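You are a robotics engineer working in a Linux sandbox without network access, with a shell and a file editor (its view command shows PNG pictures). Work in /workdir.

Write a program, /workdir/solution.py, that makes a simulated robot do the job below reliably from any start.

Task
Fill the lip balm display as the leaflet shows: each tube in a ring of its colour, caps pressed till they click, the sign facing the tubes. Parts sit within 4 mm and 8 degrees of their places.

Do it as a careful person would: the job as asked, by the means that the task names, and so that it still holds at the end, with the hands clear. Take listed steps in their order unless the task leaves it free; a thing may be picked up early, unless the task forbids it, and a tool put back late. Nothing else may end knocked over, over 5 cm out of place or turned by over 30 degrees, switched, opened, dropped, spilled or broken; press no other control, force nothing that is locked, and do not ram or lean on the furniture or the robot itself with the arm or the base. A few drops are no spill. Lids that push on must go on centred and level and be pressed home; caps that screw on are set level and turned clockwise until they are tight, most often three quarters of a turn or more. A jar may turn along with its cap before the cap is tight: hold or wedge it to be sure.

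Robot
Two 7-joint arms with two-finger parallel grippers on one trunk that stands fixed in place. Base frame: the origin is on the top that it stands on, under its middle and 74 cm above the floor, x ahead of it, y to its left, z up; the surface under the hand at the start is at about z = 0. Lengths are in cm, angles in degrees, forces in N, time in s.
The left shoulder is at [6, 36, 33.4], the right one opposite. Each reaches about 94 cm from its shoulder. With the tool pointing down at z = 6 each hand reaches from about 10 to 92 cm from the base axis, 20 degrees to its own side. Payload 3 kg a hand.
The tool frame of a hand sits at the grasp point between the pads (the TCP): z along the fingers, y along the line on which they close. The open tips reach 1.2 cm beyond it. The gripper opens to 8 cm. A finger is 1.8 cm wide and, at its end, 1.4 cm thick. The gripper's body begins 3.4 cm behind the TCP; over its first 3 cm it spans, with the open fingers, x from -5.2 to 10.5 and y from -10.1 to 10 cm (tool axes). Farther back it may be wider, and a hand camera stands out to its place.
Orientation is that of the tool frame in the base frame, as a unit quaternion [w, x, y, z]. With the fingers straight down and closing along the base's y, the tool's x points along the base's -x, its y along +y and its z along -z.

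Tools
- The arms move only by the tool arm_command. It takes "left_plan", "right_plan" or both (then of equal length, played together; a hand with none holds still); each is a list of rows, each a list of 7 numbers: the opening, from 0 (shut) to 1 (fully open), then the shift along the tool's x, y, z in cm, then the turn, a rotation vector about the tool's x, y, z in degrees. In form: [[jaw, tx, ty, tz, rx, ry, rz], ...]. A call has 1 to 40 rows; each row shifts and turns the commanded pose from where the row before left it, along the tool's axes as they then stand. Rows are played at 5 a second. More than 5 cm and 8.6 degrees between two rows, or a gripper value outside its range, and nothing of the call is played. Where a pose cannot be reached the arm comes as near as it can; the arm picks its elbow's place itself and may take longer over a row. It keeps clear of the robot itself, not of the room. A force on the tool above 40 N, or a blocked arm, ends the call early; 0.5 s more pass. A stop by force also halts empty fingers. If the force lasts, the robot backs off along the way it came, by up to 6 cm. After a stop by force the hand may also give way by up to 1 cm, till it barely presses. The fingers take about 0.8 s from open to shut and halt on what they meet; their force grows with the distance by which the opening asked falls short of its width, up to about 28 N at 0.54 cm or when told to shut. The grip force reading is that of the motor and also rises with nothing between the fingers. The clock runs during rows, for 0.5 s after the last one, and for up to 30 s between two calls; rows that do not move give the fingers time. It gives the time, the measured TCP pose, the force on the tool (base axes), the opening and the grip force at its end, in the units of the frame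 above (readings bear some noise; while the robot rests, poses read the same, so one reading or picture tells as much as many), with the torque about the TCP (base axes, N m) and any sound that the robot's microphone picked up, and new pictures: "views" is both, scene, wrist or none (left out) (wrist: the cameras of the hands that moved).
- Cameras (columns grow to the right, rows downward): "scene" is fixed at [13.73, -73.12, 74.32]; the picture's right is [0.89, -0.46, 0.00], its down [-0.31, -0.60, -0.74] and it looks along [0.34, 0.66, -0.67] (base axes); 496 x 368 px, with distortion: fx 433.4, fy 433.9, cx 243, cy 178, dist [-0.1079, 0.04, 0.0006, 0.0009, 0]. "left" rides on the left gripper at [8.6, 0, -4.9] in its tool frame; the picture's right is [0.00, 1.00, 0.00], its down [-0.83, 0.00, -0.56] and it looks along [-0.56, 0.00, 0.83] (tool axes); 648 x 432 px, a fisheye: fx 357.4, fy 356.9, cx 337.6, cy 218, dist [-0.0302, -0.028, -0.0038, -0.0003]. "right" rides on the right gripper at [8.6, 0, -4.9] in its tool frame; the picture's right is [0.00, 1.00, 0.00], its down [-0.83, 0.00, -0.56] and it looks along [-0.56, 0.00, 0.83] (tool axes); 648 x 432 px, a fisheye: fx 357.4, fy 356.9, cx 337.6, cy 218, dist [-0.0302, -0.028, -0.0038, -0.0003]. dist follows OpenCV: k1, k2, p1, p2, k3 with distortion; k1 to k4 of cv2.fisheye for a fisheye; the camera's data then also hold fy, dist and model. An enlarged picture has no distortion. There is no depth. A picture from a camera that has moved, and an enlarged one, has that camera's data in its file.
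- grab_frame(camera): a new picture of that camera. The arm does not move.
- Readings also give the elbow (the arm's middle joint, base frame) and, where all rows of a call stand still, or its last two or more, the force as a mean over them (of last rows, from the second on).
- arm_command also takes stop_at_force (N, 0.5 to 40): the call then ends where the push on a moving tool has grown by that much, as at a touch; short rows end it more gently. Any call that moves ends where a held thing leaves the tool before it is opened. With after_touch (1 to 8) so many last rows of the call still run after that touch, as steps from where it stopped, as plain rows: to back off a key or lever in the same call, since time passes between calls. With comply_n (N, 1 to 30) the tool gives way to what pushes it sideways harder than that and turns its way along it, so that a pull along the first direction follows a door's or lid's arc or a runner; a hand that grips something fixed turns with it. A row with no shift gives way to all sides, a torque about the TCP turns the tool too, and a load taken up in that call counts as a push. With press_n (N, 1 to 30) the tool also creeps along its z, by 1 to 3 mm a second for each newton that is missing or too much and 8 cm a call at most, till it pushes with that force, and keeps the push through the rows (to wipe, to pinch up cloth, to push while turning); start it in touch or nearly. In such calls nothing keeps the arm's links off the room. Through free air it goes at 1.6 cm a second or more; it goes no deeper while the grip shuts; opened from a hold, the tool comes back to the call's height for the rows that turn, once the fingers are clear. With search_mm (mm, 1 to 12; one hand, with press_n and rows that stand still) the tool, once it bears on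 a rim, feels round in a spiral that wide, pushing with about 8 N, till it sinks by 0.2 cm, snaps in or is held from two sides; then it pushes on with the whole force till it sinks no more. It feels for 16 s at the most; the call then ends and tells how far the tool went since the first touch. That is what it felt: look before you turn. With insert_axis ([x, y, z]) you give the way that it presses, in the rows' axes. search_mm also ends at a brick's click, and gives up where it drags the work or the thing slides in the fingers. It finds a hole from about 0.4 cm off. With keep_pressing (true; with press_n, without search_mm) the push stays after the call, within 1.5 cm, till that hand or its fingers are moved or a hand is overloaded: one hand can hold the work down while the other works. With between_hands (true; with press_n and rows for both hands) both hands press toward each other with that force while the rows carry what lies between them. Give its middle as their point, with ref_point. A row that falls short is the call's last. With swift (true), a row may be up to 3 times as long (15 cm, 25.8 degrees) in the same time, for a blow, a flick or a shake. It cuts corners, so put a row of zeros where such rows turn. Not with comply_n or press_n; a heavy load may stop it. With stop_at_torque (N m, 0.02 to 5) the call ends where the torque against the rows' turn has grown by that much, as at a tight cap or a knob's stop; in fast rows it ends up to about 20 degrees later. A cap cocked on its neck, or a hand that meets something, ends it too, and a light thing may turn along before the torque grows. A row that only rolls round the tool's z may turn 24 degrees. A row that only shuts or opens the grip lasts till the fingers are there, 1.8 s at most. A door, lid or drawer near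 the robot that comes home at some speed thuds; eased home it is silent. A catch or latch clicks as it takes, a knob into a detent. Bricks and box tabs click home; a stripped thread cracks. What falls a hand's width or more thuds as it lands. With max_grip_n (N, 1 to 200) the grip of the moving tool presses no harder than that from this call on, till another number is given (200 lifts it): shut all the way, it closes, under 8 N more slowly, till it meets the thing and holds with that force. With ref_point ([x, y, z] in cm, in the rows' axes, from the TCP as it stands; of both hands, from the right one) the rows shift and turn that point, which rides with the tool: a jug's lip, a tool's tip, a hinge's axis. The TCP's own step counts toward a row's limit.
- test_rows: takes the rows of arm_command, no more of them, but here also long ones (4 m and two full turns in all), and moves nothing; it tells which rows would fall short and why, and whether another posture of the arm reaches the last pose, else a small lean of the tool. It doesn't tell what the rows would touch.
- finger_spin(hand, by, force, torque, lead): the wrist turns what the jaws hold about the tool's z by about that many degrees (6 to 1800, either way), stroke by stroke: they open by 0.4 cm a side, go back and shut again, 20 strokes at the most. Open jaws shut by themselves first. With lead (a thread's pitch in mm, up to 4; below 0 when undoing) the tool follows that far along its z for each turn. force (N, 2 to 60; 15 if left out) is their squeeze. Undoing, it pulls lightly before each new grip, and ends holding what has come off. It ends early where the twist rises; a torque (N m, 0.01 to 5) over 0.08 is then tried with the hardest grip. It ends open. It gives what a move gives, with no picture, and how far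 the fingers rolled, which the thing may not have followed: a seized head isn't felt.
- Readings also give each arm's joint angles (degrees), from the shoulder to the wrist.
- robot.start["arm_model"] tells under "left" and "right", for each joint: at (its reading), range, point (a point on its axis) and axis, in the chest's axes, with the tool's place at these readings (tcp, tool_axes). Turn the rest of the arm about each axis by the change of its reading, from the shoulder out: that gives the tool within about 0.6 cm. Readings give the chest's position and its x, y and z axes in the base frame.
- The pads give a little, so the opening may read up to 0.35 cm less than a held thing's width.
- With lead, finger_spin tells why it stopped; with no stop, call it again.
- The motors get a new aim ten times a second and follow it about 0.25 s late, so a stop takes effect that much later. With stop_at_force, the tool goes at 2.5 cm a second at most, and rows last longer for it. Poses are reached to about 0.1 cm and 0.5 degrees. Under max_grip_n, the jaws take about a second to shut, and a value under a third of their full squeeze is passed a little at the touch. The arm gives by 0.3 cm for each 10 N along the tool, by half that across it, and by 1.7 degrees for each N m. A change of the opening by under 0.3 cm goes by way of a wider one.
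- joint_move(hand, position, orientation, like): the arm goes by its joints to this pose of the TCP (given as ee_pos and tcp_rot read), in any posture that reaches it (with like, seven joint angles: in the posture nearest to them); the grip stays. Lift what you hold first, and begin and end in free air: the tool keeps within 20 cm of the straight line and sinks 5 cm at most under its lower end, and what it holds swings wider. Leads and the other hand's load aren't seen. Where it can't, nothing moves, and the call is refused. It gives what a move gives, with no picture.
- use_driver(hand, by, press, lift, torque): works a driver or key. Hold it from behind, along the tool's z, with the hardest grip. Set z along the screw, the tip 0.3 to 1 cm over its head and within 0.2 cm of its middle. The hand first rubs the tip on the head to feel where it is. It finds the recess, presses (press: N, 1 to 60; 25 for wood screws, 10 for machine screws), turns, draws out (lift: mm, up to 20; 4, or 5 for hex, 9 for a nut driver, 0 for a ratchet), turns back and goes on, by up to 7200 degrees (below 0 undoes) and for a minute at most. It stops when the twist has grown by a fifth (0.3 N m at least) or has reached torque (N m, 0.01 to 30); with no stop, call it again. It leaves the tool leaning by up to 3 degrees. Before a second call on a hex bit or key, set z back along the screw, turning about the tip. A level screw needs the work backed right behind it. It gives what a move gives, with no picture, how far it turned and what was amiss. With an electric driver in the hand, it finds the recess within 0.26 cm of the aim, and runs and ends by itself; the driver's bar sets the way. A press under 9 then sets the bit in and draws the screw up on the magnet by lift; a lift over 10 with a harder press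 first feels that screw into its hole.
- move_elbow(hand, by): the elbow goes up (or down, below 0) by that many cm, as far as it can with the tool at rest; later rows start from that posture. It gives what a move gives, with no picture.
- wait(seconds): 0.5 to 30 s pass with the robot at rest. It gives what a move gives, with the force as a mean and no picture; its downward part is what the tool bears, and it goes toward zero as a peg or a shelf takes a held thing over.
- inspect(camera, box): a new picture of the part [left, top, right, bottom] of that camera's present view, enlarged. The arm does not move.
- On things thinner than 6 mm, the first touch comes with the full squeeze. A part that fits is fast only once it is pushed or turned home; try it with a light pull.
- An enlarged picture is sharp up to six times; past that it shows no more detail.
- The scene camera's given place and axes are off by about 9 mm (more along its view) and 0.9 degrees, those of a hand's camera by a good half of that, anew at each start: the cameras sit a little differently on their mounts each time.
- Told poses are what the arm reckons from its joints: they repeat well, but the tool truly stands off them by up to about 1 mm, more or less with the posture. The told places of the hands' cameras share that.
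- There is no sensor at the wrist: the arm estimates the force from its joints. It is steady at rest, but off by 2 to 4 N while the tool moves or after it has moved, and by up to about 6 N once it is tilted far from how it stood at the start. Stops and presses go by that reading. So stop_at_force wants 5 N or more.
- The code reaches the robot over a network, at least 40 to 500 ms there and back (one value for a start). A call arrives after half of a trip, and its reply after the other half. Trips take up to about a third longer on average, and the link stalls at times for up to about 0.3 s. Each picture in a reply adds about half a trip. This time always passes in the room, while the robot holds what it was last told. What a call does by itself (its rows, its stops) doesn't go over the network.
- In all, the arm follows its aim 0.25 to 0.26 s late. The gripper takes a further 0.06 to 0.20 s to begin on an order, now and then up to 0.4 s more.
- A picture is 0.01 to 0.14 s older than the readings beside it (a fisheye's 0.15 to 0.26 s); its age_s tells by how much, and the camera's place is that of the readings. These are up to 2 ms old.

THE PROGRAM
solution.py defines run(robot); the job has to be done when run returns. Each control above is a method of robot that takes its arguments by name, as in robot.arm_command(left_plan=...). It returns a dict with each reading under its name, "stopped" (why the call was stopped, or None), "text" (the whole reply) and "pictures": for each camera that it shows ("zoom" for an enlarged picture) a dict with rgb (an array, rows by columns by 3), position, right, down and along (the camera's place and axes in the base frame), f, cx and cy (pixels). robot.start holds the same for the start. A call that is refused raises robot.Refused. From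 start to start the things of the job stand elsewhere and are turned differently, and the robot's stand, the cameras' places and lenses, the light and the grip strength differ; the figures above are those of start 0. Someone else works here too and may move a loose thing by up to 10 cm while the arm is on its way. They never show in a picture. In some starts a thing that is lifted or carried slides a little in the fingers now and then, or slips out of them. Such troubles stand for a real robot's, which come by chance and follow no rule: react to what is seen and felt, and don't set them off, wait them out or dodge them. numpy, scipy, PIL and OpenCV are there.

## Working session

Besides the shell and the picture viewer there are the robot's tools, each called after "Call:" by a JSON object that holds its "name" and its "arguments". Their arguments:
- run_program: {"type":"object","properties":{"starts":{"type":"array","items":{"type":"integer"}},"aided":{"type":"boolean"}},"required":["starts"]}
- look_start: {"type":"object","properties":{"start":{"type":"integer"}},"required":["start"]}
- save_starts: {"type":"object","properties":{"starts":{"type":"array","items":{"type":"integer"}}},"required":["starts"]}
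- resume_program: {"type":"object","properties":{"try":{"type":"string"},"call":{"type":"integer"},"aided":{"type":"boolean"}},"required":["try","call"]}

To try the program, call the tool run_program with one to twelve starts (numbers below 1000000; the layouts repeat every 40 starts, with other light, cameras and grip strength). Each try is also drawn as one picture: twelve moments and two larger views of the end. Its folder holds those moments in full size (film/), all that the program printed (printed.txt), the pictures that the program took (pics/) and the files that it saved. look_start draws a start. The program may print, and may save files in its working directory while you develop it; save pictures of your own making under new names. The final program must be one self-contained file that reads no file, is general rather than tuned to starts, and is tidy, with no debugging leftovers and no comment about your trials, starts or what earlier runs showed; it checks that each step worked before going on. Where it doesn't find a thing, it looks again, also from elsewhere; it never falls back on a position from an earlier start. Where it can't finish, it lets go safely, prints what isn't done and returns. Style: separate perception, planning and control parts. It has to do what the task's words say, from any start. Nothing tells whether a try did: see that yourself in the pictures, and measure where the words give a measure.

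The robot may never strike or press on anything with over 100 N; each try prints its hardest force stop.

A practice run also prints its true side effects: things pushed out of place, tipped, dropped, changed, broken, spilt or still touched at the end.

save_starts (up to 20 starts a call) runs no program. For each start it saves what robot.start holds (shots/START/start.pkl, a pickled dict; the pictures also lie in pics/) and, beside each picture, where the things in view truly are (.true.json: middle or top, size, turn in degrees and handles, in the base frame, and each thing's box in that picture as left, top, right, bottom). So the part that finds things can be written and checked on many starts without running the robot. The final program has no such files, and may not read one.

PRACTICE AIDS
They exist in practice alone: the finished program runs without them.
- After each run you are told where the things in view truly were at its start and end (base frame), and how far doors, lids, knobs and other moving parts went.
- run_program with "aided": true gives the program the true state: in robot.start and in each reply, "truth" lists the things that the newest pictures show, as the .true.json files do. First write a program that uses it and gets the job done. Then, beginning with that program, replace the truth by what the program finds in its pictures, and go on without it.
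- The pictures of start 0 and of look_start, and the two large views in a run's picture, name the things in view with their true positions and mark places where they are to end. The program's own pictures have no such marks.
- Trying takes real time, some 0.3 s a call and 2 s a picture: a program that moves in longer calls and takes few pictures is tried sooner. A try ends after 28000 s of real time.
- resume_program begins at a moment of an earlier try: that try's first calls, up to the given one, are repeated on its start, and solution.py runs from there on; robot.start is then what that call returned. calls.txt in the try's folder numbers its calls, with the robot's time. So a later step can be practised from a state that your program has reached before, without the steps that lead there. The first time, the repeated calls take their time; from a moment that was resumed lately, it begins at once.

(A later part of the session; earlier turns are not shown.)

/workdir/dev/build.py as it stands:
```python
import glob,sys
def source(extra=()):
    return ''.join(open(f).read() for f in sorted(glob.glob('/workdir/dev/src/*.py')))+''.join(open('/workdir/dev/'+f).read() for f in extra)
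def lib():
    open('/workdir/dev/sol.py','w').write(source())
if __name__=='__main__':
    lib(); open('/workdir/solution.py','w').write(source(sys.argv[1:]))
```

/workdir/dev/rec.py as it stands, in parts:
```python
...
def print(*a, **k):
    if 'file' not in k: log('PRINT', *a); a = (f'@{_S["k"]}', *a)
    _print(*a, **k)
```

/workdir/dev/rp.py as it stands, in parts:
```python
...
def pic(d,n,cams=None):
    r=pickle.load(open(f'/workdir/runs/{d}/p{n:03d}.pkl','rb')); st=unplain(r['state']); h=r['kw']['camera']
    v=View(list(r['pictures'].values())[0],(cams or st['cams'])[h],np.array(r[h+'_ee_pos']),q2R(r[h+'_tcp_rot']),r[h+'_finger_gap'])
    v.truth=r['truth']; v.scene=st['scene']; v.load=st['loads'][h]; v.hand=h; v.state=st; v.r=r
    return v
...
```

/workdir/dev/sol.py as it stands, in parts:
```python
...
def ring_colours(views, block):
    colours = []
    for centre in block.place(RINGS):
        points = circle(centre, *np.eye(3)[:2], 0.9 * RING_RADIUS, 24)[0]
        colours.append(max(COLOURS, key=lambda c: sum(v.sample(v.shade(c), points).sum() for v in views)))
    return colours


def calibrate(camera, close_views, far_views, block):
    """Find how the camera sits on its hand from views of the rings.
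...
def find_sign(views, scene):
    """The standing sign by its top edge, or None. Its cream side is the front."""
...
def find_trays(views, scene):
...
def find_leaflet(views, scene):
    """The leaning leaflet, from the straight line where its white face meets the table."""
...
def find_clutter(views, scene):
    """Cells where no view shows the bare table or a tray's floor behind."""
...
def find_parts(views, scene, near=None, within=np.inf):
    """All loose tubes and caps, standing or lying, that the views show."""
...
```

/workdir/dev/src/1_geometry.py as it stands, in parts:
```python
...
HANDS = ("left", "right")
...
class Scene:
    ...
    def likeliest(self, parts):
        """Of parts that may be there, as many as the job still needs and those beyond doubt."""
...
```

Call:
{"name": "run_program", "arguments": {"starts": [82,84,85,105,80,83,89,93,104,96,110,117], "aided": true}}

```text
start 82: the program ran to its end; ended at 1674 s after 920 calls; force stops 2, the hardest at 40 N; side effects: none; picture: runs/014_start82/film.png
truly, at the start (base frame, cm): display block middle [30.0, -10.4, 2.3], turned 91.0 degrees; orange lip balm middle [50.9, -40.8, 3.0], turned -117.0 degrees; purple lip balm middle [49.3, -15.2, 3.0], turned 59.0 degrees; purple lip balm middle [41.3, -17.7, 3.0], turned -138.0 degrees; orange lip balm middle [46.1, -43.5, 3.5], turned 74.0 degrees; green lip balm middle [31.1, -44.5, 3.5], turned -145.0 degrees; orange lip balm middle [33.4, -51.0, 3.0], turned 98.0 degrees; green lip balm middle [51.1, -33.0, 3.0], turned 122.0 degrees; lip balm sign middle [43.5, 18.5, 6.5], turned -90.0 degrees; lip balm cap middle [50.8, 6.0, 1.1], turned 1.0 degrees; lip balm cap middle [46.2, -5.7, 1.1], turned -36.0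 degrees; lip balm cap middle [34.1, 5.9, 0.8], turned 95.0 degrees; lip balm cap middle [43.8, 30.8, 1.1], turned -109.0 degrees; lip balm cap middle [21.8, 5.7, 1.1], turned 20.0 degrees; lip balm cap middle [29.7, 13.2, 1.6], turned -16.0 degrees; display leaflet middle [64.2, -30.0, 13.3], turned -92.0 degrees
truly, at the end (base frame, cm): display block middle [30.0, -10.4, 2.3], turned 91.0 degrees; orange lip balm middle [29.1, -17.3, 6.0], turned -64.0 degrees; purple lip balm middle [29.0, -12.7, 6.0], turned -10.0 degrees; purple lip balm middle [28.9, -8.2, 6.0], turned -127.0 degrees; orange lip balm middle [28.8, -3.5, 6.0], turned 145.0 degrees; green lip balm middle [34.2, -14.9, 4.2], turned -114.0 degrees; orange lip balm middle [34.1, -10.3, 4.2], turned 99.0 degrees; green lip balm middle [34.0, -5.7, 4.2], turned 103.0 degrees; lip balm sign middle [24.4, -10.5, 9.0], turned 91.0 degrees; lip balm cap middle [29.0, -12.7, 8.7], turned -27.0 degrees; lip balm cap middle [29.1, -17.3, 8.7], turned -53.0 degrees; lip balm cap middle [34.0, -5.7, 6.9], turned -20.0 degrees; lip balm cap middle [34.1, -10.3, 6.9], turned 76.0 degrees; lip balm cap middle [34.2, -14.9, 6.9], turned -168.0 degrees; lip balm cap middle [28.9, -8.2, 8.7], turned 11.0 degrees; lip balm cap middle [28.8, -3.5, 8.7], turned -5.0 degrees
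@297 no green tube is in sight and in reach
@333 no orange tube is in sight and in reach
@374 the cap did not click
@412 no orange tube is in sight and in reach
@456 the cap did not click
@492 no orange tube is in sight and in reach
@534 the cap did not click
@572 no orange tube is in sight and in reach
@920 undone []
@920 t 1674.0 pics 250 calls 920

start 84: the program ran to its end; ended at 1458 s after 737 calls; force stops 0; side effects: none; picture: runs/014_start84/film.png
truly, at the start (base frame, cm): display block middle [41.8, 16.8, 2.3], turned 177.0 degrees; orange lip balm middle [20.3, -1.1, 3.0], turned -13.0 degrees; purple lip balm middle [19.2, 5.3, 3.0], turned 22.0 degrees; purple lip balm middle [28.1, -4.3, 3.0], turned -14.0 degrees; orange lip balm middle [28.7, 3.1, 3.0], turned 4.0 degrees; green lip balm middle [50.0, 1.0, 3.0], turned 69.0 degrees; orange lip balm middle [38.0, -3.2, 3.0], turned -52.0 degrees; green lip balm middle [38.6, -23.9, 3.5], turned -127.0 degrees; lip balm sign middle [43.5, 38.5, 6.5], turned -90.0 degrees; lip balm cap middle [27.2, 18.4, 1.1], turned 130.0 degrees; lip balm cap middle [24.5, 42.1, 1.1], turned -110.0 degrees; lip balm cap middle [18.6, 32.7, 0.8], turned 145.0 degrees; lip balm cap middle [52.0, 31.7, 1.1], turned -85.0 degrees; lip balm cap middle [44.6, 26.8, 1.1], turned -107.0 degrees; lip balm cap middle [38.7, 37.6, 1.6], turned 104.0 degrees; lip balm cap middle [32.6, 3.2, 1.1], turned 169.0 degrees
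truly, at the end (base frame, cm): display block middle [41.8, 16.8, 2.3], turned 177.0 degrees; orange lip balm middle [42.0, 21.0, 4.2], turned -56.0 degrees; purple lip balm middle [39.4, 15.9, 6.0], turned 7.0 degrees; purple lip balm middle [44.1, 15.7, 6.0], turned 43.0 degrees; orange lip balm middle [34.9, 16.2, 6.0], turned 2.0 degrees; green lip balm middle [46.6, 20.8, 4.2], turned 126.0 degrees; orange lip balm middle [48.6, 15.5, 6.0], turned -25.0 degrees; green lip balm middle [37.4, 21.2, 4.2], turned -110.0 degrees; lip balm sign middle [41.5, 11.2, 9.0], turned 177.0 degrees; lip balm cap middle [39.4, 15.9, 8.7], turned -103.0 degrees; lip balm cap middle [46.6, 20.8, 6.9], turned 157.0 degrees; lip balm cap middle [37.4, 21.2, 6.9], turned -162.0 degrees; lip balm cap middle [44.1, 15.7, 8.7], turned 22.0 degrees; lip balm cap middle [42.0, 21.0, 6.9], turned -50.0 degrees; lip balm cap middle [34.9, 16.2, 8.7], turned -120.0 degrees; lip balm cap middle [48.6, 15.5, 8.7], turned 166.0 degrees
@387 the white cap is no longer as it was seen
@423 the white cap is no longer as it was seen
@461 the white cap is no longer as it was seen
@468 the white cap is no longer as it was seen
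@508 the left arm fell short
@512 no white cap is in sight and in reach
@557 the white cap is no longer as it was seen
@737 undone []
@737 t 1457.5 pics 180 calls 737

start 85: the program ran to its end; ended at 1437 s after 726 calls; force stops 0; side effects: none; picture: runs/014_start85/film.png
truly, at the start (base frame, cm): display block middle [41.9, 0.3, 2.3], turned -65.0 degrees; orange lip balm middle [41.1, -27.1, 3.5], turned -111.0 degrees; purple lip balm middle [31.9, -41.7, 3.0], turned 122.0 degrees; purple lip balm middle [28.3, -10.7, 3.0], turned 180.0 degrees; orange lip balm middle [38.2, -37.0, 3.5], turned 107.0 degrees; green lip balm middle [44.3, -16.9, 3.0], turned 77.0 degrees; orange lip balm middle [22.2, -25.2, 3.0], turned -150.0 degrees; green lip balm middle [51.1, -19.3, 3.0], turned 48.0 degrees; lip balm sign middle [43.9, 30.7, 6.5], turned -95.0 degrees; lip balm cap middle [41.8, 37.1, 1.6], turned -71.0 degrees; lip balm cap middle [32.1, 15.2, 1.1], turned 171.0 degrees; lip balm cap middle [22.2, 27.5, 1.1], turned -64.0 degrees; lip balm cap middle [50.0, 23.0, 0.8], turned -86.0 degrees; lip balm cap middle [24.8, 12.6, 1.1], turned -14.0 degrees; lip balm cap middle [52.7, 18.1, 1.1], turned -46.0 degrees; lip balm cap middle [18.7, 21.6, 1.1], turned 91.0 degrees
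truly, at the end (base frame, cm): display block middle [41.9, 0.3, 2.3], turned -65.0 degrees; orange lip balm middle [39.9, 6.9, 6.0], turned -86.0 degrees; purple lip balm middle [43.8, -1.4, 6.0], turned 128.0 degrees; purple lip balm middle [41.8, 2.8, 6.0], turned -155.0 degrees; orange lip balm middle [45.7, -5.5, 6.0], turned 153.0 degrees; green lip balm middle [40.0, -5.6, 4.2], turned 42.0 degrees; orange lip balm middle [38.1, -1.5, 4.2], turned 165.0 degrees; green lip balm middle [36.2, 2.7, 4.2], turned -128.0 degrees; lip balm sign middle [47.0, 2.6, 9.0], turned -65.0 degrees; lip balm cap middle [41.8, 37.1, 1.6], turned -71.0 degrees; lip balm cap middle [41.8, 2.8, 8.7], turned 156.0 degrees; lip balm cap middle [36.2, 2.7, 6.9], turned -160.0 degrees; lip balm cap middle [38.1, -1.5, 6.9], turned 64.0 degrees; lip balm cap middle [43.8, -1.4, 8.7], turned -39.0 degrees; lip balm cap middle [39.9, 6.9, 8.7], turned -41.0 degrees; lip balm cap middle [45.7, -5.5, 8.7], turned 46.0 degrees
@260 the green tube is no longer as it was seen
@475 the white cap is no longer as it was seen
@489 the white cap is no longer as it was seen
@489 no white cap is in sight and in reach
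@544 the white cap is no longer as it was seen
@562 the white cap is no longer as it was seen
@562 no white cap is in sight and in reach
@615 the white cap is no longer as it was seen
@616 no white cap is in sight and in reach
@671 the white cap is no longer as it was seen
@685 the white cap is no longer as it was seen
@726 undone [('cap', 6)]
@726 t 1436.4 pics 186 calls 726

start 105: the program ran to its end; ended at 2687 s after 1431 calls; force stops 0; side effects: none; picture: runs/014_start105/film.png
truly, at the start (base frame, cm): display block middle [33.3, 2.1, 2.3], turned -9.0 degrees; orange lip balm middle [41.5, -13.1, 3.0], turned 18.0 degrees; purple lip balm middle [36.2, -14.9, 3.0], turned 139.0 degrees; purple lip balm middle [20.4, -25.6, 3.0], turned 19.0 degrees; orange lip balm middle [27.4, -17.0, 3.0], turned 7.0 degrees; green lip balm middle [41.6, -24.3, 3.5], turned 3.0 degrees; orange lip balm middle [39.9, -35.0, 3.5], turned -87.0 degrees; green lip balm middle [23.4, -30.5, 3.0], turned 89.0 degrees; lip balm sign middle [43.5, 27.6, 6.5], turned -90.0 degrees; lip balm cap middle [52.2, 9.0, 1.1], turned -107.0 degrees; lip balm cap middle [23.1, 20.5, 0.8], turned -87.0 degrees; lip balm cap middle [56.8, 11.3, 1.1], turned -1.0 degrees; lip balm cap middle [28.8, -12.7, 1.1], turned 93.0 degrees; lip balm cap middle [40.6, 13.9, 1.1], turned -44.0 degrees; lip balm cap middle [21.1, 29.0, 1.1], turned -19.0 degrees; lip balm cap middle [32.7, 36.0, 1.6], turned -92.0 degrees
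truly, at the end (base frame, cm): display block middle [33.4, 2.1, 2.3], turned -9.0 degrees; orange lip balm middle [26.7, 4.2, 6.0], turned 60.0 degrees; purple lip balm middle [31.2, 3.4, 6.0], turned 179.0 degrees; purple lip balm middle [35.8, 2.6, 6.0], turned -21.0 degrees; orange lip balm middle [40.3, 1.9, 6.0], turned 68.0 degrees; green lip balm middle [28.1, -1.3, 4.2], turned 4.0 degrees; orange lip balm middle [32.7, -2.1, 4.2], turned -97.0 degrees; green lip balm middle [37.2, -2.8, 4.2], turned 99.0 degrees; lip balm sign middle [34.4, 7.1, 9.0], turned -9.0 degrees; lip balm cap middle [35.8, 2.6, 8.7], turned -46.0 degrees; lip balm cap middle [37.2, -2.8, 6.9], turned -102.0 degrees; lip balm cap middle [40.3, 1.9, 8.7], turned -80.0 degrees; lip balm cap middle [26.7, 4.2, 8.7], turned 104.0 degrees; lip balm cap middle [31.2, 3.4, 8.7], turned -33.0 degrees; lip balm cap middle [28.1, -1.3, 6.9], turned -38.0 degrees; lip balm cap middle [32.7, -2.1, 6.9], turned -163.0 degrees
@217 the white cap is no longer as it was seen
@564 the sign is not in its place
@603 no sign is in sight and in reach
@642 no sign is in sight and in reach
@677 no sign is in sight and in reach
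@717 no sign is in sight and in reach
@756 no sign is in sight and in reach
@795 no sign is in sight and in reach
@830 no sign is in sight and in reach
@870 no purple tube is in sight and in reach
@918 the cap did not click
@967 the cap did not click
@1014 the cap did not click
@1063 the cap did not click
@1112 the cap did not click
@1161 the cap did not click
@1208 the cap did not click
@1257 the cap did not click
@1306 the cap did not click
@1346 no sign is in sight and in reach
@1381 no sign is in sight and in reach
@1431 undone [('cap', 1), ('sign', None)]
@1431 t 2687.4 pics 429 calls 1431

start 80: the program ran to its end; ended at 1924 s after 905 calls; force stops 0; side effects: none; picture: runs/014_start80/film.png
truly, at the start (base frame, cm): display block middle [35.5, -5.5, 2.3], turned -90.0 degrees; orange lip balm middle [18.3, -14.3, 3.0], turned 28.0 degrees; purple lip balm middle [21.9, -28.6, 3.0], turned 140.0 degrees; purple lip balm middle [46.8, -27.9, 3.5], turned 97.0 degrees; orange lip balm middle [25.1, -11.5, 3.0], turned 28.0 degrees; green lip balm middle [46.6, -12.0, 3.0], turned 35.0 degrees; orange lip balm middle [38.1, -19.9, 3.0], turned 167.0 degrees; green lip balm middle [27.9, -29.1, 3.5], turned 38.0 degrees; lip balm sign middle [42.2, 27.3, 6.5], turned -86.0 degrees; lip balm cap middle [31.0, 8.6, 1.1], turned 102.0 degrees; lip balm cap middle [45.5, 3.3, 1.1], turned -175.0 degrees; lip balm cap middle [49.6, -4.5, 1.1], turned 62.0 degrees; lip balm cap middle [45.1, 25.5, 1.6], turned -62.0 degrees; lip balm cap middle [18.8, 6.3, 1.1], turned -30.0 degrees; lip balm cap middle [30.4, 12.9, 1.1], turned -114.0 degrees; lip balm cap middle [44.9, 7.8, 1.1], turned -106.0 degrees
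truly, at the end (base frame, cm): display block middle [35.5, -5.5, 2.3], turned -90.0 degrees; orange lip balm middle [31.3, -5.5, 4.2], turned -22.0 degrees; purple lip balm middle [36.5, -7.8, 6.0], turned 77.0 degrees; purple lip balm middle [36.5, -3.2, 6.0], turned 157.0 degrees; orange lip balm middle [36.5, -12.4, 6.0], turned 107.0 degrees; green lip balm middle [31.3, -0.9, 4.2], turned -174.0 degrees; orange lip balm middle [36.5, 1.4, 6.0], turned -173.0 degrees; green lip balm middle [31.3, -10.1, 4.2], turned -22.0 degrees; lip balm sign middle [41.3, -5.5, 9.0], turned -90.0 degrees; lip balm cap middle [36.5, 1.4, 8.7], turned 112.0 degrees; lip balm cap middle [36.5, -12.4, 8.7], turned -95.0 degrees; lip balm cap middle [31.3, -0.9, 6.9], turned 62.0 degrees; lip balm cap middle [31.3, -10.1, 6.9], turned -112.0 degrees; lip balm cap middle [31.3, -5.5, 6.9], turned -69.0 degrees; lip balm cap middle [36.5, -3.2, 8.7], turned -124.0 degrees; lip balm cap middle [36.5, -7.8, 8.7], turned -98.0 degrees
@339 the white cap is no longer as it was seen
@404 the white cap is no longer as it was seen
@418 the white cap is no longer as it was seen
@549 no sign is in sight and in reach
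@588 no sign is in sight and in reach
@624 no sign is in sight and in reach
@664 no sign is in sight and in reach
@702 no sign is in sight and in reach
@738 no sign is in sight and in reach
@775 no sign is in sight and in reach
@815 no sign is in sight and in reach
@853 no sign is in sight and in reach
@905 undone [('sign', None)]
@905 t 1924.0 pics 270 calls 905

start 83: the program ran to its end; ended at 754 s after 449 calls; force stops 0; side effects: none; picture: runs/014_start83/film.png
truly, at the start (base frame, cm): display block middle [30.2, -7.5, 2.3], turned 79.0 degrees; orange lip balm middle [43.2, -10.4, 3.0], turned 140.0 degrees; purple lip balm middle [39.3, -32.1, 3.5], turned 153.0 degrees; purple lip balm middle [47.6, -15.6, 3.0], turned 133.0 degrees; green lip balm middle [43.5, -51.9, 3.0], turned 78.0 degrees; orange lip balm middle [39.5, -26.3, 3.0], turned 60.0 degrees; green lip balm middle [51.5, -34.6, 3.0], turned 98.0 degrees; lip balm sign middle [43.5, 18.5, 6.5], turned -90.0 degrees; lip balm cap middle [32.5, 30.3, 1.1], turned 174.0 degrees; lip balm cap middle [21.1, 9.4, 1.1], turned 147.0 degrees; lip balm cap middle [54.5, -1.6, 1.1], turned -102.0 degrees; lip balm cap middle [29.1, 30.3, 1.1], turned 177.0 degrees; lip balm cap middle [50.5, 12.3, 1.1], turned 59.0 degrees; lip balm cap middle [37.9, 12.8, 1.6], turned -94.0 degrees; lip balm cap middle [25.6, 29.7, 1.1], turned -169.0 degrees; display leaflet middle [64.7, -28.9, 13.3], turned -90.0 degrees
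truly, at the end (base frame, cm): display block middle [30.2, -7.5, 2.3], turned 79.0 degrees; orange lip balm middle [27.9, -14.1, 6.0], turned 129.0 degrees; purple lip balm middle [29.7, -5.1, 6.0], turned 161.0 degrees; purple lip balm middle [28.8, -9.6, 6.0], turned 141.0 degrees; orange lip balm middle [34.4, -8.3, 4.2], turned 45.0 degrees; green lip balm middle [35.3, -3.8, 4.2], turned 47.0 degrees; orange lip balm middle [30.7, -0.6, 6.0], turned 69.0 degrees; green lip balm middle [33.5, -12.9, 4.2], turned 65.0 degrees; lip balm sign middle [24.7, -6.5, 9.0], turned 79.0 degrees; lip balm cap middle [34.4, -8.3, 6.9], turned -147.0 degrees; lip balm cap middle [29.7, -5.1, 8.7], turned 126.0 degrees; lip balm cap middle [27.9, -14.1, 8.7], turned -123.0 degrees; lip balm cap middle [35.3, -3.8, 6.9], turned -64.0 degrees; lip balm cap middle [28.8, -9.6, 8.7], turned 116.0 degrees; lip balm cap middle [30.7, -0.6, 8.7], turned -15.0 degrees; lip balm cap middle [33.5, -12.9, 6.9], turned -151.0 degrees
@449 undone []
@449 t 753.5 pics 99 calls 449

start 89: the program did not end by itself; ended at 109 s after 55 calls; force stops 0; side effects: none; picture: runs/014_start89/film.png
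truly, at the start (base frame, cm): display block middle [18.6, 3.0, 2.3], turned -119.0 degrees; orange lip balm middle [20.6, -34.5, 3.0], turned 136.0 degrees; purple lip balm middle [37.6, -8.8, 3.0], turned -159.0 degrees; purple lip balm middle [51.1, -2.9, 3.0], turned 39.0 degrees; orange lip balm middle [32.1, -45.3, 3.0], turned -159.0 degrees; green lip balm middle [45.0, -10.7, 3.0], turned 172.0 degrees; orange lip balm middle [51.7, -42.1, 3.0], turned -130.0 degrees; green lip balm middle [32.0, -35.0, 3.5], turned 115.0 degrees; lip balm sign middle [40.3, 27.5, 6.5], turned -90.0 degrees; lip balm cap middle [35.9, 40.3, 1.1], turned 166.0 degrees; lip balm cap middle [55.7, 12.8, 1.1], turned 10.0 degrees; lip balm cap middle [42.1, 4.6, 1.1], turned 49.0 degrees; lip balm cap middle [42.6, 12.8, 1.1], turned 40.0 degrees; lip balm cap middle [45.1, 23.5, 1.1], turned -146.0 degrees; lip balm cap middle [43.8, -6.9, 1.1], turned 64.0 degrees; lip balm cap middle [53.8, 18.7, 1.1], turned 158.0 degrees
truly, at the end (base frame, cm): display block middle [18.6, 3.0, 2.3], turned -119.0 degrees; orange lip balm middle [20.6, -34.5, 3.0], turned 136.0 degrees; purple lip balm middle [37.6, -8.8, 3.0], turned -159.0 degrees; purple lip balm middle [51.1, -2.9, 3.0], turned 39.0 degrees; orange lip balm middle [32.1, -45.3, 3.0], turned -159.0 degrees; green lip balm middle [45.0, -10.7, 3.0], turned 172.0 degrees; orange lip balm middle [51.7, -42.1, 3.0], turned -130.0 degrees; green lip balm middle [32.0, -35.0, 3.5], turned 115.0 degrees; lip balm sign middle [40.3, 27.5, 6.5], turned -90.0 degrees; lip balm cap middle [35.9, 40.3, 1.1], turned 166.0 degrees; lip balm cap middle [55.7, 12.8, 1.1], turned 10.0 degrees; lip balm cap middle [42.1, 4.6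, 1.1], turned 49.0 degrees; lip balm cap middle [42.6, 12.8, 1.1], turned 40.0 degrees; lip balm cap middle [45.1, 23.5, 1.1], turned -146.0 degrees; lip balm cap middle [43.8, -6.9, 1.1], turned 64.0 degrees; lip balm cap middle [53.8, 18.7, 1.1], turned 158.0 degrees

start 93: the program ran to its end; ended at 1688 s after 850 calls; force stops 0; side effects: none; picture: runs/014_start93/film.png
truly, at the start (base frame, cm): display block middle [28.8, -4.4, 2.3], turned -1.0 degrees; orange lip balm middle [22.8, -25.5, 3.5], turned 116.0 degrees; purple lip balm middle [29.6, -32.0, 3.5], turned -164.0 degrees; purple lip balm middle [43.3, -6.1, 3.0], turned -51.0 degrees; orange lip balm middle [17.2, -18.3, 3.0], turned 92.0 degrees; green lip balm middle [42.9, -12.0, 3.0], turned 85.0 degrees; orange lip balm middle [23.2, -21.6, 3.5], turned -158.0 degrees; green lip balm middle [13.5, -15.5, 3.0], turned 152.0 degrees; lip balm sign middle [38.5, 35.3, 6.5], turned -86.0 degrees; lip balm cap middle [20.1, 7.6, 1.1], turned 28.0 degrees; lip balm cap middle [34.3, 21.4, 1.1], turned -52.0 degrees; lip balm cap middle [34.2, 42.6, 1.6], turned -172.0 degrees; lip balm cap middle [30.1, 16.6, 1.1], turned 152.0 degrees; lip balm cap middle [16.0, 31.3, 1.1], turned -19.0 degrees; lip balm cap middle [34.9, 34.9, 1.6], turned -127.0 degrees; lip balm cap middle [45.4, 17.0, 1.1], turned 127.0 degrees
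truly, at the end (base frame, cm): display block middle [28.8, -4.4, 2.3], turned -1.0 degrees; orange lip balm middle [28.7, -8.6, 4.2], turned 136.0 degrees; purple lip balm middle [31.1, -3.5, 6.0], turned -165.0 degrees; purple lip balm middle [26.5, -3.3, 6.0], turned 149.0 degrees; orange lip balm middle [35.7, -3.5, 6.0], turned 142.0 degrees; green lip balm middle [24.1, -8.6, 4.2], turned 13.0 degrees; orange lip balm middle [21.9, -3.3, 6.0], turned -147.0 degrees; green lip balm middle [33.3, -8.6, 4.2], turned -129.0 degrees; lip balm sign middle [28.9, 1.2, 9.0], turned -1.0 degrees; lip balm cap middle [31.1, -3.5, 8.7], turned -3.0 degrees; lip balm cap middle [26.5, -3.3, 8.7], turned -33.0 degrees; lip balm cap middle [24.1, -8.6, 6.9], turned 170.0 degrees; lip balm cap middle [21.9, -3.3, 8.7], turned 160.0 degrees; lip balm cap middle [16.0, 31.3, 1.1], turned -19.0 degrees; lip balm cap middle [28.7, -8.6, 6.9], turned -28.0 degrees; lip balm cap middle [35.7, -3.5, 8.7], turned 96.0 degrees
@242 the white cap is no longer as it was seen
@393 no white cap is in sight and in reach
@431 no white cap is in sight and in reach
@465 no white cap is in sight and in reach
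@504 no white cap is in sight and in reach
@542 no white cap is in sight and in reach
@578 no white cap is in sight and in reach
@617 no white cap is in sight and in reach
@655 no white cap is in sight and in reach
@691 no white cap is in sight and in reach
@730 no white cap is in sight and in reach
@766 no purple tube is in sight and in reach
@850 undone [('cap', 6)]
@850 t 1687.9 pics 263 calls 850

start 104: the program ran to its end; ended at 713 s after 373 calls; force stops 0; side effects: none; picture: runs/014_start104/film.png
truly, at the start (base frame, cm): display block middle [34.1, 7.2, 2.3], turned -133.0 degrees; orange lip balm middle [22.4, -26.5, 3.5], turned 27.0 degrees; purple lip balm middle [40.7, -28.8, 3.5], turned 159.0 degrees; purple lip balm middle [46.3, -20.2, 3.0], turned 38.0 degrees; orange lip balm middle [37.0, -36.3, 3.0], turned -168.0 degrees; green lip balm middle [12.5, -14.9, 3.0], turned -62.0 degrees; orange lip balm middle [27.6, -19.7, 3.5], turned -14.0 degrees; green lip balm middle [14.7, -9.1, 3.0], turned -146.0 degrees; lip balm sign middle [37.9, 32.1, 6.5], turned -93.0 degrees; lip balm cap middle [23.7, 28.4, 1.6], turned 52.0 degrees; lip balm cap middle [12.3, 10.1, 1.1], turned 125.0 degrees; lip balm cap middle [33.4, 34.0, 1.6], turned 94.0 degrees; lip balm cap middle [19.9, -7.9, 1.1], turned -11.0 degrees; lip balm cap middle [26.4, 45.9, 1.1], turned -44.0 degrees; lip balm cap middle [21.4, 37.8, 1.6], turned -160.0 degrees; lip balm cap middle [45.5, 38.6, 1.1], turned 33.0 degrees
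truly, at the end (base frame, cm): display block middle [34.1, 7.2, 2.3], turned -133.0 degrees; orange lip balm middle [31.0, 10.1, 4.2], turned -86.0 degrees; purple lip balm middle [33.2, 4.8, 6.0], turned -165.0 degrees; purple lip balm middle [36.4, 8.1, 6.0], turned 105.0 degrees; orange lip balm middle [30.1, 1.5, 6.0], turned -111.0 degrees; green lip balm middle [27.9, 6.8, 4.2], turned 5.0 degrees; orange lip balm middle [39.5, 11.5, 6.0], turned 13.0 degrees; green lip balm middle [34.2, 13.4, 4.2], turned -100.0 degrees; lip balm sign middle [37.9, 32.1, 6.5], turned -93.0 degrees; lip balm cap middle [30.1, 1.5, 8.7], turned 19.0 degrees; lip balm cap middle [33.2, 4.8, 8.7], turned 41.0 degrees; lip balm cap middle [33.4, 34.0, 1.6], turned 94.0 degrees; lip balm cap middle [36.4, 8.1, 8.7], turned -104.0 degrees; lip balm cap middle [26.4, 45.9, 1.1], turned -44.0 degrees; lip balm cap middle [21.4, 37.8, 1.6], turned -160.0 degrees; lip balm cap middle [39.5, 11.5, 8.7], turned 120.0 degrees
@322 the right arm fell short
@323 the right arm fell short
@324 the right arm fell short
@325 the right arm fell short
@326 the right arm fell short
@327 the right arm fell short
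@328 the right arm fell short
@329 the right arm fell short
@330 the right arm fell short
@331 the right arm fell short
@332 the right arm fell short
@333 the right arm fell short
@334 the right arm fell short
@335 the right arm fell short
@336 the right arm fell short
@337 the right arm fell short
@338 the right arm fell short
@339 the right arm fell short
@340 the right arm fell short
@341 the right arm fell short
@342 the right arm fell short
@343 the right arm fell short
@344 the right arm fell short
@345 the right arm fell short
@346 the right arm fell short
@347 the right arm fell short
@348 the right arm fell short
@349 the right arm fell short
@350 the right arm fell short
@351 the right arm fell short
@353 the right arm fell short
@354 the right arm fell short
@355 the right arm fell short
@356 the right arm fell short
@357 the right arm fell short
@358 the right arm fell short
@359 the right arm fell short
@360 the right arm fell short
@361 the right arm fell short
@362 the right arm fell short
@365 the display is not in sight
@366 the right arm fell short
@369 the display is not in sight
@370 the right arm fell short
@373 the display is not in sight
@373 undone [('cap', 4), ('cap', 5), ('cap', 6), ('sign', None)]
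@373 t 711.9 pics 75 calls 373

start 96: the program ran to its end; ended at 792 s after 438 calls; force stops 0; side effects: none; picture: runs/014_start96/film.png
truly, at the start (base frame, cm): display block middle [37.5, 3.9, 2.3], turned 147.0 degrees; orange lip balm middle [51.6, -18.3, 3.0], turned 79.0 degrees; purple lip balm middle [18.4, -6.9, 3.0], turned 128.0 degrees; purple lip balm middle [29.1, -20.6, 3.5], turned 75.0 degrees; orange lip balm middle [22.5, -8.2, 3.0], turned -125.0 degrees; green lip balm middle [37.5, -10.9, 3.0], turned -153.0 degrees; orange lip balm middle [37.9, -36.7, 3.0], turned 115.0 degrees; green lip balm middle [39.7, -22.8, 3.5], turned 34.0 degrees; lip balm sign middle [41.3, 34.7, 6.5], turned -86.0 degrees; lip balm cap middle [33.8, 37.1, 1.6], turned -144.0 degrees; lip balm cap middle [27.6, 31.6, 1.6], turned 169.0 degrees; lip balm cap middle [20.3, 6.7, 1.1], turned -58.0 degrees; lip balm cap middle [36.1, 19.1, 1.1], turned 160.0 degrees; lip balm cap middle [24.9, 19.6, 1.1], turned 120.0 degrees; lip balm cap middle [54.4, 30.0, 1.1], turned 168.0 degrees; lip balm cap middle [50.2, 22.8, 1.1], turned 117.0 degrees
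truly, at the end (base frame, cm): display block middle [37.5, 3.9, 2.3], turned 147.0 degrees; orange lip balm middle [42.8, -0.6, 6.0], turned 147.0 degrees; purple lip balm middle [38.9, 1.9, 6.0], turned -144.0 degrees; purple lip balm middle [35.0, 4.3, 6.0], turned 114.0 degrees; orange lip balm middle [31.2, 6.9, 6.0], turned -97.0 degrees; green lip balm middle [43.7, 5.0, 4.2], turned -176.0 degrees; orange lip balm middle [39.8, 7.5, 4.2], turned 132.0 degrees; green lip balm middle [35.9, 10.0, 4.2], turned 21.0 degrees; lip balm sign middle [34.5, -0.8, 9.0], turned 147.0 degrees; lip balm cap middle [35.9, 10.0, 6.9], turned 153.0 degrees; lip balm cap middle [39.8, 7.5, 6.9], turned 136.0 degrees; lip balm cap middle [35.0, 4.3, 8.7], turned -99.0 degrees; lip balm cap middle [31.2, 6.9, 8.7], turned 158.0 degrees; lip balm cap middle [43.7, 5.0, 6.9], turned 68.0 degrees; lip balm cap middle [38.9, 1.9, 8.7], turned 116.0 degrees; lip balm cap middle [42.8, -0.6, 8.7], turned 24.0 degrees
@438 undone []
@438 t 792.2 pics 98 calls 438

start 110: the program ran to its end; ended at 1525 s after 867 calls; force stops 0; side effects: none; picture: runs/014_start110/film.png
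truly, at the start (base frame, cm): display block middle [34.3, 10.4, 2.3], turned -94.0 degrees; orange lip balm middle [45.4, -14.5, 3.5], turned -59.0 degrees; purple lip balm middle [23.6, 4.5, 3.0], turned -38.0 degrees; purple lip balm middle [22.0, -15.0, 3.0], turned 173.0 degrees; orange lip balm middle [31.6, -32.0, 3.0], turned 108.0 degrees; green lip balm middle [51.2, -20.0, 3.0], turned 106.0 degrees; orange lip balm middle [33.1, -22.6, 3.5], turned -123.0 degrees; green lip balm middle [40.8, -32.2, 3.0], turned 50.0 degrees; lip balm sign middle [43.5, 38.5, 6.5], turned -90.0 degrees; lip balm cap middle [45.3, 15.2, 1.1], turned -136.0 degrees; lip balm cap middle [52.5, 43.5, 1.1], turned 44.0 degrees; lip balm cap middle [20.6, 42.4, 1.1], turned -130.0 degrees; lip balm cap middle [40.2, -3.8, 1.1], turned 61.0 degrees; lip balm cap middle [32.1, 49.8, 1.1], turned -108.0 degrees; lip balm cap middle [51.6, 15.7, 1.1], turned 166.0 degrees; lip balm cap middle [18.3, 4.6, 1.1], turned 164.0 degrees
truly, at the end (base frame, cm): display block middle [34.3, 10.4, 2.3], turned -94.0 degrees; orange lip balm middle [35.9, 17.3, 6.0], turned -24.0 degrees; purple lip balm middle [35.5, 12.7, 6.0], turned -82.0 degrees; purple lip balm middle [35.1, 8.1, 6.0], turned -152.0 degrees; orange lip balm middle [30.1, 10.8, 4.2], turned 44.0 degrees; green lip balm middle [30.4, 15.3, 4.2], turned -101.0 degrees; orange lip balm middle [34.8, 3.5, 6.0], turned -100.0 degrees; green lip balm middle [29.8, 6.2, 4.2], turned 176.0 degrees; lip balm sign middle [39.7, 9.9, 9.0], turned -94.0 degrees; lip balm cap middle [35.1, 8.1, 8.7], turned 147.0 degrees; lip balm cap middle [30.4, 15.3, 6.9], turned -163.0 degrees; lip balm cap middle [29.8, 6.2, 6.9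], turned -143.0 degrees; lip balm cap middle [35.5, 12.7, 8.7], turned 76.0 degrees; lip balm cap middle [30.1, 10.8, 6.9], turned 98.0 degrees; lip balm cap middle [35.9, 17.3, 8.7], turned -97.0 degrees; lip balm cap middle [34.8, 3.5, 8.7], turned 110.0 degrees
@137 the orange tube is no longer as it was seen
@520 no sign is in sight and in reach
@558 no sign is in sight and in reach
@595 no sign is in sight and in reach
@633 no sign is in sight and in reach
@668 no sign is in sight and in reach
@708 no sign is in sight and in reach
@743 no sign is in sight and in reach
@782 no sign is in sight and in reach
@817 no sign is in sight and in reach
@867 undone [('sign', None)]
@867 t 1525.2 pics 263 calls 867

start 117: the program ran to its end; ended at 771 s after 453 calls; force stops 0; side effects: none; picture: runs/014_start117/film.png
truly, at the start (base frame, cm): display block middle [27.1, -11.4, 2.3], turned 5.0 degrees; orange lip balm middle [28.0, -37.5, 3.5], turned -67.0 degrees; purple lip balm middle [41.4, -0.3, 3.0], turned -13.0 degrees; purple lip balm middle [49.1, -36.3, 3.0], turned -9.0 degrees; orange lip balm middle [21.6, -34.5, 3.0], turned -143.0 degrees; green lip balm middle [42.8, -21.2, 3.0], turned 146.0 degrees; orange lip balm middle [34.1, 3.1, 3.0], turned 68.0 degrees; green lip balm middle [49.0, -47.4, 3.0], turned 70.0 degrees; lip balm sign middle [43.9, 23.2, 6.5], turned -95.0 degrees; lip balm cap middle [21.9, 20.1, 1.1], turned 130.0 degrees; lip balm cap middle [33.2, 25.2, 1.6], turned -50.0 degrees; lip balm cap middle [32.0, 15.8, 1.6], turned 70.0 degrees; lip balm cap middle [52.3, 26.4, 1.1], turned -160.0 degrees; lip balm cap middle [21.5, 29.9, 1.1], turned 91.0 degrees; lip balm cap middle [50.0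, 8.8, 1.1], turned 107.0 degrees; lip balm cap middle [28.3, 1.1, 1.1], turned 88.0 degrees
truly, at the end (base frame, cm): display block middle [27.1, -11.4, 2.3], turned 5.0 degrees; orange lip balm middle [33.8, -9.8, 6.0], turned 9.0 degrees; purple lip balm middle [24.7, -10.7, 6.0], turned -58.0 degrees; purple lip balm middle [29.3, -10.2, 6.0], turned 7.0 degrees; orange lip balm middle [27.5, -15.7, 4.2], turned 132.0 degrees; green lip balm middle [22.9, -16.0, 4.2], turned 171.0 degrees; orange lip balm middle [20.1, -11.1, 6.0], turned 43.0 degrees; green lip balm middle [32.0, -15.2, 4.2], turned -15.0 degrees; lip balm sign middle [26.6, -5.9, 9.0], turned 6.0 degrees; lip balm cap middle [33.8, -9.8, 8.7], turned 47.0 degrees; lip balm cap middle [27.5, -15.7, 6.9], turned -75.0 degrees; lip balm cap middle [22.9, -16.0, 6.9], turned 35.0 degrees; lip balm cap middle [24.7, -10.7, 8.7], turned -135.0 degrees; lip balm cap middle [32.0, -15.2, 6.9], turned 67.0 degrees; lip balm cap middle [20.1, -11.1, 8.7], turned 72.0 degrees; lip balm cap middle [29.3, -10.2, 8.7], turned 44.0 degrees
@263 the green tube is no longer as it was seen
@453 undone []
@453 t 770.5 pics 102 calls 453
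```

```bash
cd /workdir/runs; ls 014_start89 | head -30; cat 014_start89/printed.txt; tail -8 014_start89/log.txt | cut -c1-300; tail -5 014_start89/calls.txt | cut -c1-300
```

```text
calls.txt
film
film.png
log.txt
p000.pkl
p001.pkl
p002.pkl
p003.pkl
p004.pkl
p005.pkl
p006.pkl
p007.pkl
p008.pkl
p009.pkl
p010.pkl
p011.pkl
p012.pkl
p013.pkl
p014.pkl
p015.pkl
p016.pkl
p017.pkl
p018.pkl
p019.pkl
pics
printed.txt
solution.py
start.pkl
  #46 p016 [168, 46, 506, 384]
  #48 t101 arm l 13  [17.72, 3.45, 21.4] F [0.4, 0.1, -0.6] g 8.0 q [55, -25, 24, 162, -14, 44, -73]
  #49 p017 [199, 79, 473, 353]
  #51 t104 arm l 13  [17.75, 3.44, 21.36] F [-1.9, -0.4, -0.2] g 8.0 q [43, -15, 29, 149, 4, 63, -12]
  #52 p018 [199, 81, 473, 355]
  #54 t109 arm l 15  [19.0, 3.9, 16.61] F [-0.5, -1.1, -1.0] g 8.0 q [36, -16, 28, 161, 42, 43, 49]
  #55 p019 [169, 47, 507, 385]
    calibrate [-0.16  0.29 -0.41 -0.08 -0.03 -0.18] [18.55  3.08  0.01] -119.3 sup 1.00
51 104.4 s arm_command
52 104.6 s inspect
53 105.0 s test_rows
54 108.6 s arm_command
55 108.8 s inspect
```

```bash
cd /workdir/runs && grep -n -B32 -A6 -m1 'PRINT the right arm fell' 014_start104/log.txt | cut -c1-420
```

```text
428-    find_parts w(12.7,-14.0)0.21
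429-    measure_part green tube [ 12.49 -14.87   2.99] d [ 0.06  0.02 -0.01] sup 0.78 err [-0.01  0.03 -0.01] yaw -62.0 tilt 0
430-  #303 t573 arm r 4  [12.51, -14.74, 8.31] F [2.1, 0.7, 0.4] g 3.18 q [44, -3, 32, 167, 0, 46, -5]
431-  #304 p071 [226, 204, 444, 422]
432-    measure_part green tube [ 12.46 -14.87   3.  ] d [-0.03 -0.01  0.01] sup 0.91 err [-0.04  0.03 -0.  ] yaw -62.0 tilt 0
433-  #305 t575 arm r 3  [12.5, -14.71, 8.05] F [2.5, 1.4, 0.4] g 3.18 q [43, -2, 32, 167, -2, 45, -3]
434-  #306 t578 arm r 11 {'stop_at_force': 8.0} [12.51, -14.8, 4.1] F [1.4, 1.2, 1.1] g 3.18 q [42, 9, 29, 166, -14, 37, 5]
435-  #307 t580 arm r 2  [12.52, -14.8, 4.1] F [1.3, 1.2, 1.3] g 1.48 q [42, 9, 29, 166, -14, 37, 5]
436-  #308 t582 arm r 6  [12.52, -14.77, 7.57] F [1.7, 0.5, -1.3] g 1.48 q [43, -2, 32, 167, -2, 44, -3]
437-fit @308
438-  #310 t583 arm r 4  [12.49, -14.76, 15.1] F [1.6, 1.2, -0.6] g 1.48 q [47, -21, 31, 167, 8, 62, -12]
439-  #311 t586 arm r 11  [27.72, 6.72, 15.16] F [1.2, -0.5, -2.4] g 1.48 q [40, 12, 31, 134, -46, 54, -42]
440-  #312 t588 arm r 4  [27.66, 6.71, 13.32] F [1.2, 0.7, -1.3] g 1.48 q [41, 15, 30, 134, -48, 53, -40]
441-  #313 p072 
442-    measure_load [-0.28 -0.03  0.7 ] -34.8 d [ 0.2  -0.03 -0.3 ] 5.0 sup 0.78 err [ 0.07 -0.02  0.38] yaw 5.0 tilt 0 own 4.9
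443-    measure_block [34.1   7.2  -0.01] -133.38 d [ 0.09  0.05 -0.04] sup 1.00 err [-0.    0.   -0.01] yaw -133.0 tilt 0
444-  #314 t591 arm r 7  [27.78, 6.76, 7.94] F [1.1, -0.2, -1.8] g 1.48 q [45, 25, 27, 130, -58, 56, -30]
445-  #315 p073 [215, 194, 453, 432]
446-    measure_load [-0.4  -0.01  0.9 ] -30.4 d [-0.12  0.02  0.2 ] 4.4 sup 0.99 err [ 0.04 -0.04  0.18] yaw 5.0 tilt 5 own 4.3
447-    measure_block [34.09  7.16 -0.01] -133.38 d [-0.01 -0.04  0.  ] sup 1.00 err [-0.01 -0.04 -0.01] yaw -133.0 tilt 0
448-  #316 t593 arm r 3  [27.78, 6.81, 7.5] F [0.9, 1.0, -1.5] g 1.48 q [43, 24, 27, 132, -57, 51, -31]
449-  #317 t594 arm r 3  [27.73, 6.81, 7.11] F [0.7, -0.3, -2.0] g 1.48 q [43, 25, 27, 131, -58, 51, -31]
450-  #318 t598 arm r 12 {'stop_at_force': 9.0} [27.84, 6.79, 5.28] F [-0.3, -1.1, 5.7] g 1.48 q [44, 28, 26, 130, -60, 50, -30]
451-  #319 t599 arm r 2  [27.83, 6.8, 5.29] F [0.6, -1.2, -1.0] g 2.18 q [44, 28, 26, 130, -59, 50, -30]
452-  #320 t601 arm r 6  [27.84, 6.66, 10.05] F [0.8, -0.5, -3.1] g 2.18 q [41, 20, 29, 133, -53, 52, -35]
453-confirm @320
454-  #321 p074 [230, 207, 440, 417]
455-    measure_part green tube [27.94  6.73  4.24] d [0.07 0.03 0.05] sup 0.97 err [ 0.04 -0.07  0.04] yaw 5.0 tilt 0
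456-    measure_part green tube [28.02  6.67  4.55] d [ 0.15 -0.03 -0.09] sup 0.83 err [ 0.12 -0.13  0.35] yaw 5.0 tilt 0
457-    is_seated green tube True
458-attempt @321 cap 4
459-  #322 t606 arm r 10  [20.43, 11.34, 27.47] F [0.5, -0.2, -1.5] g 2.18 q [36, -6, 38, 132, -2, 53, -72] right hand out of reach, approached as far as the arm can: row 7 (row 7: the arm would meet the other arm; short by 1.0 cm and 1.0 degrees)
460:PRINT the right arm fell short
461-attempt @322 cap 4
462-  #323 t608 arm r 3  [20.46, 11.35, 27.46] F [0.3, -0.6, -1.1] g 2.18 q [36, -6, 38, 132, -2, 53, -72] right hand out of reach, approached as far as the arm can: row 1 (row 1: the arm would meet the other arm; short by 4.0 cm and 5.0 degrees)
463-PRINT the right arm fell short
464-attempt @323 cap 4
465-  #324 t612 arm r 3  [20.46, 11.35, 27.46] F [0.2, -0.5, -1.2] g 2.18 q [36, -6, 38, 132, -2, 53, -72] right hand out of reach, approached as far as the arm can: row 1 (row 1: the arm would meet the other arm; short by 4.0 cm and 5.0 degrees)
466-PRINT the right arm fell short
```

```bash
free -m; cat /sys/fs/cgroup/memory.max /sys/fs/cgroup/memory.peak /sys/fs/cgroup/memory.events 2>/dev/null; nproc; cd /workdir/runs; cat 014_start89/log.txt | cut -c1-200 | grep -v '^  #'; ls -la --time-style=full-iso 014_start89 | tail -12; df -h /workdir | tail -1; du -sh /workdir/runs
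```

```text
               total        used        free      shared  buff/cache   available
Mem:            3984         294        3770          13          87        3690
Swap:              0           0           0
2
get_to_know @0
    measure_sign [39.92 27.17  6.41] -90.2 sup 0.45 err [-0.38 -0.33 -0.09] yaw -90.0 tilt 0
    measure_sign [ 31.8  -54.68   6.48] -177.4 sup 0.30 err [ -8.5  -82.18  -0.02] yaw -90.0 tilt 0
    measure_sign [ 28.42 -54.78   6.47] -179.1 sup 0.24 err [-11.88 -82.28  -0.03] yaw -90.0 tilt 0
    measure_sign [ 49.35 -25.04   6.46] -90.1 sup 0.15 err [  9.05 -52.54  -0.04] yaw -90.0 tilt 0
    calibrate [-0.35  0.09  0.51 -0.58 -0.09  0.19] [18.62  2.99 -0.1 ] -119.53 sup 1.00
    calibrate [-0.16  0.29 -0.41 -0.08 -0.03 -0.18] [18.55  3.08  0.01] -119.3 sup 1.00
-rw-r--r--  1 agent agent 1267008 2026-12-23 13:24:57.415353686 +0000 p012.pkl
-rw-r--r--  1 agent agent 1267002 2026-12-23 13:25:03.732824752 +0000 p013.pkl
-rw-r--r--  1 agent agent 1267006 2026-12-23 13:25:11.048824423 +0000 p014.pkl
-rw-r--r--  1 agent agent 1267006 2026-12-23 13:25:16.495003462 +0000 p015.pkl
-rw-r--r--  1 agent agent 1267005 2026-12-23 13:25:42.392823016 +0000 p016.pkl
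-rw-r--r--  1 agent agent 1267005 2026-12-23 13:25:48.792466990 +0000 p017.pkl
-rw-r--r--  1 agent agent 1267002 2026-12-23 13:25:56.164716070 +0000 p018.pkl
-rw-r--r--  1 agent agent 1267002 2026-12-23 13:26:02.950503318 +0000 p019.pkl
drwxr-xr-x  2 agent agent    4096 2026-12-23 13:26:02.919258815 +0000 pics
-rw-r--r--  1 agent agent       0 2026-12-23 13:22:55.054773966 +0000 printed.txt
-rw-r--r--  1 agent agent  108707 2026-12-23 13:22:54.531280249 +0000 solution.py
-rw-r--r--  1 agent agent 2234234 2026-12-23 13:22:55.636830505 +0000 start.pkl
/dev/vda        252G  5.9G   76G   8% /
4.4G	/workdir/runs
```

```bash
cd /workdir/dev && cat > t89.py <<'EOF'
from rp import *
import resource
d='014_start89'
s=pic(d,19).state
V=[pic(d,k,s['cams']) for k in range(12)]; sc=s['scene']
C=[pic(d,k,s['cams']) for k in range(12,20)]
def mem(): return resource.getrusage(resource.RUSAGE_SELF).ru_maxrss//1024
t=time.time(); print(mem())
for h in HANDS:
    sc.block,sup=calibrate(s['cams'][h],[c for c in C if c.hand==h],[v for v in V if v.hand==h],sc.block); print(sup,time.time()-t,mem())
sc.colours=ring_colours(V,sc.block); print(sc.colours,time.time()-t,mem())
sc.leaflet=None
sc.sign=find_sign(V,sc); print(sc.sign.centre,time.time()-t,mem())
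sc.leaflet=find_leaflet(V,sc); sc.trays=find_trays(V,sc); print(time.time()-t,mem())
sc.loose=sc.likeliest(find_parts(V,sc)); print(len(sc.loose),time.time()-t,mem())
sc.clutter=find_clutter(V,sc); print(time.time()-t,mem())
EOF
OMP_NUM_THREADS=1 timeout 300 python t89.py
```

```text
99
1.0 1.0777497291564941 149
1.0 1.881094217300415 174
['orange', 'purple', 'purple', 'orange', 'green', 'orange', 'green'] 2.0798630714416504 225
[40.27 27.53  6.57] 3.721583843231201 367
4.244999885559082 367
14 10.14511251449585 382
10.63765287399292 382
```

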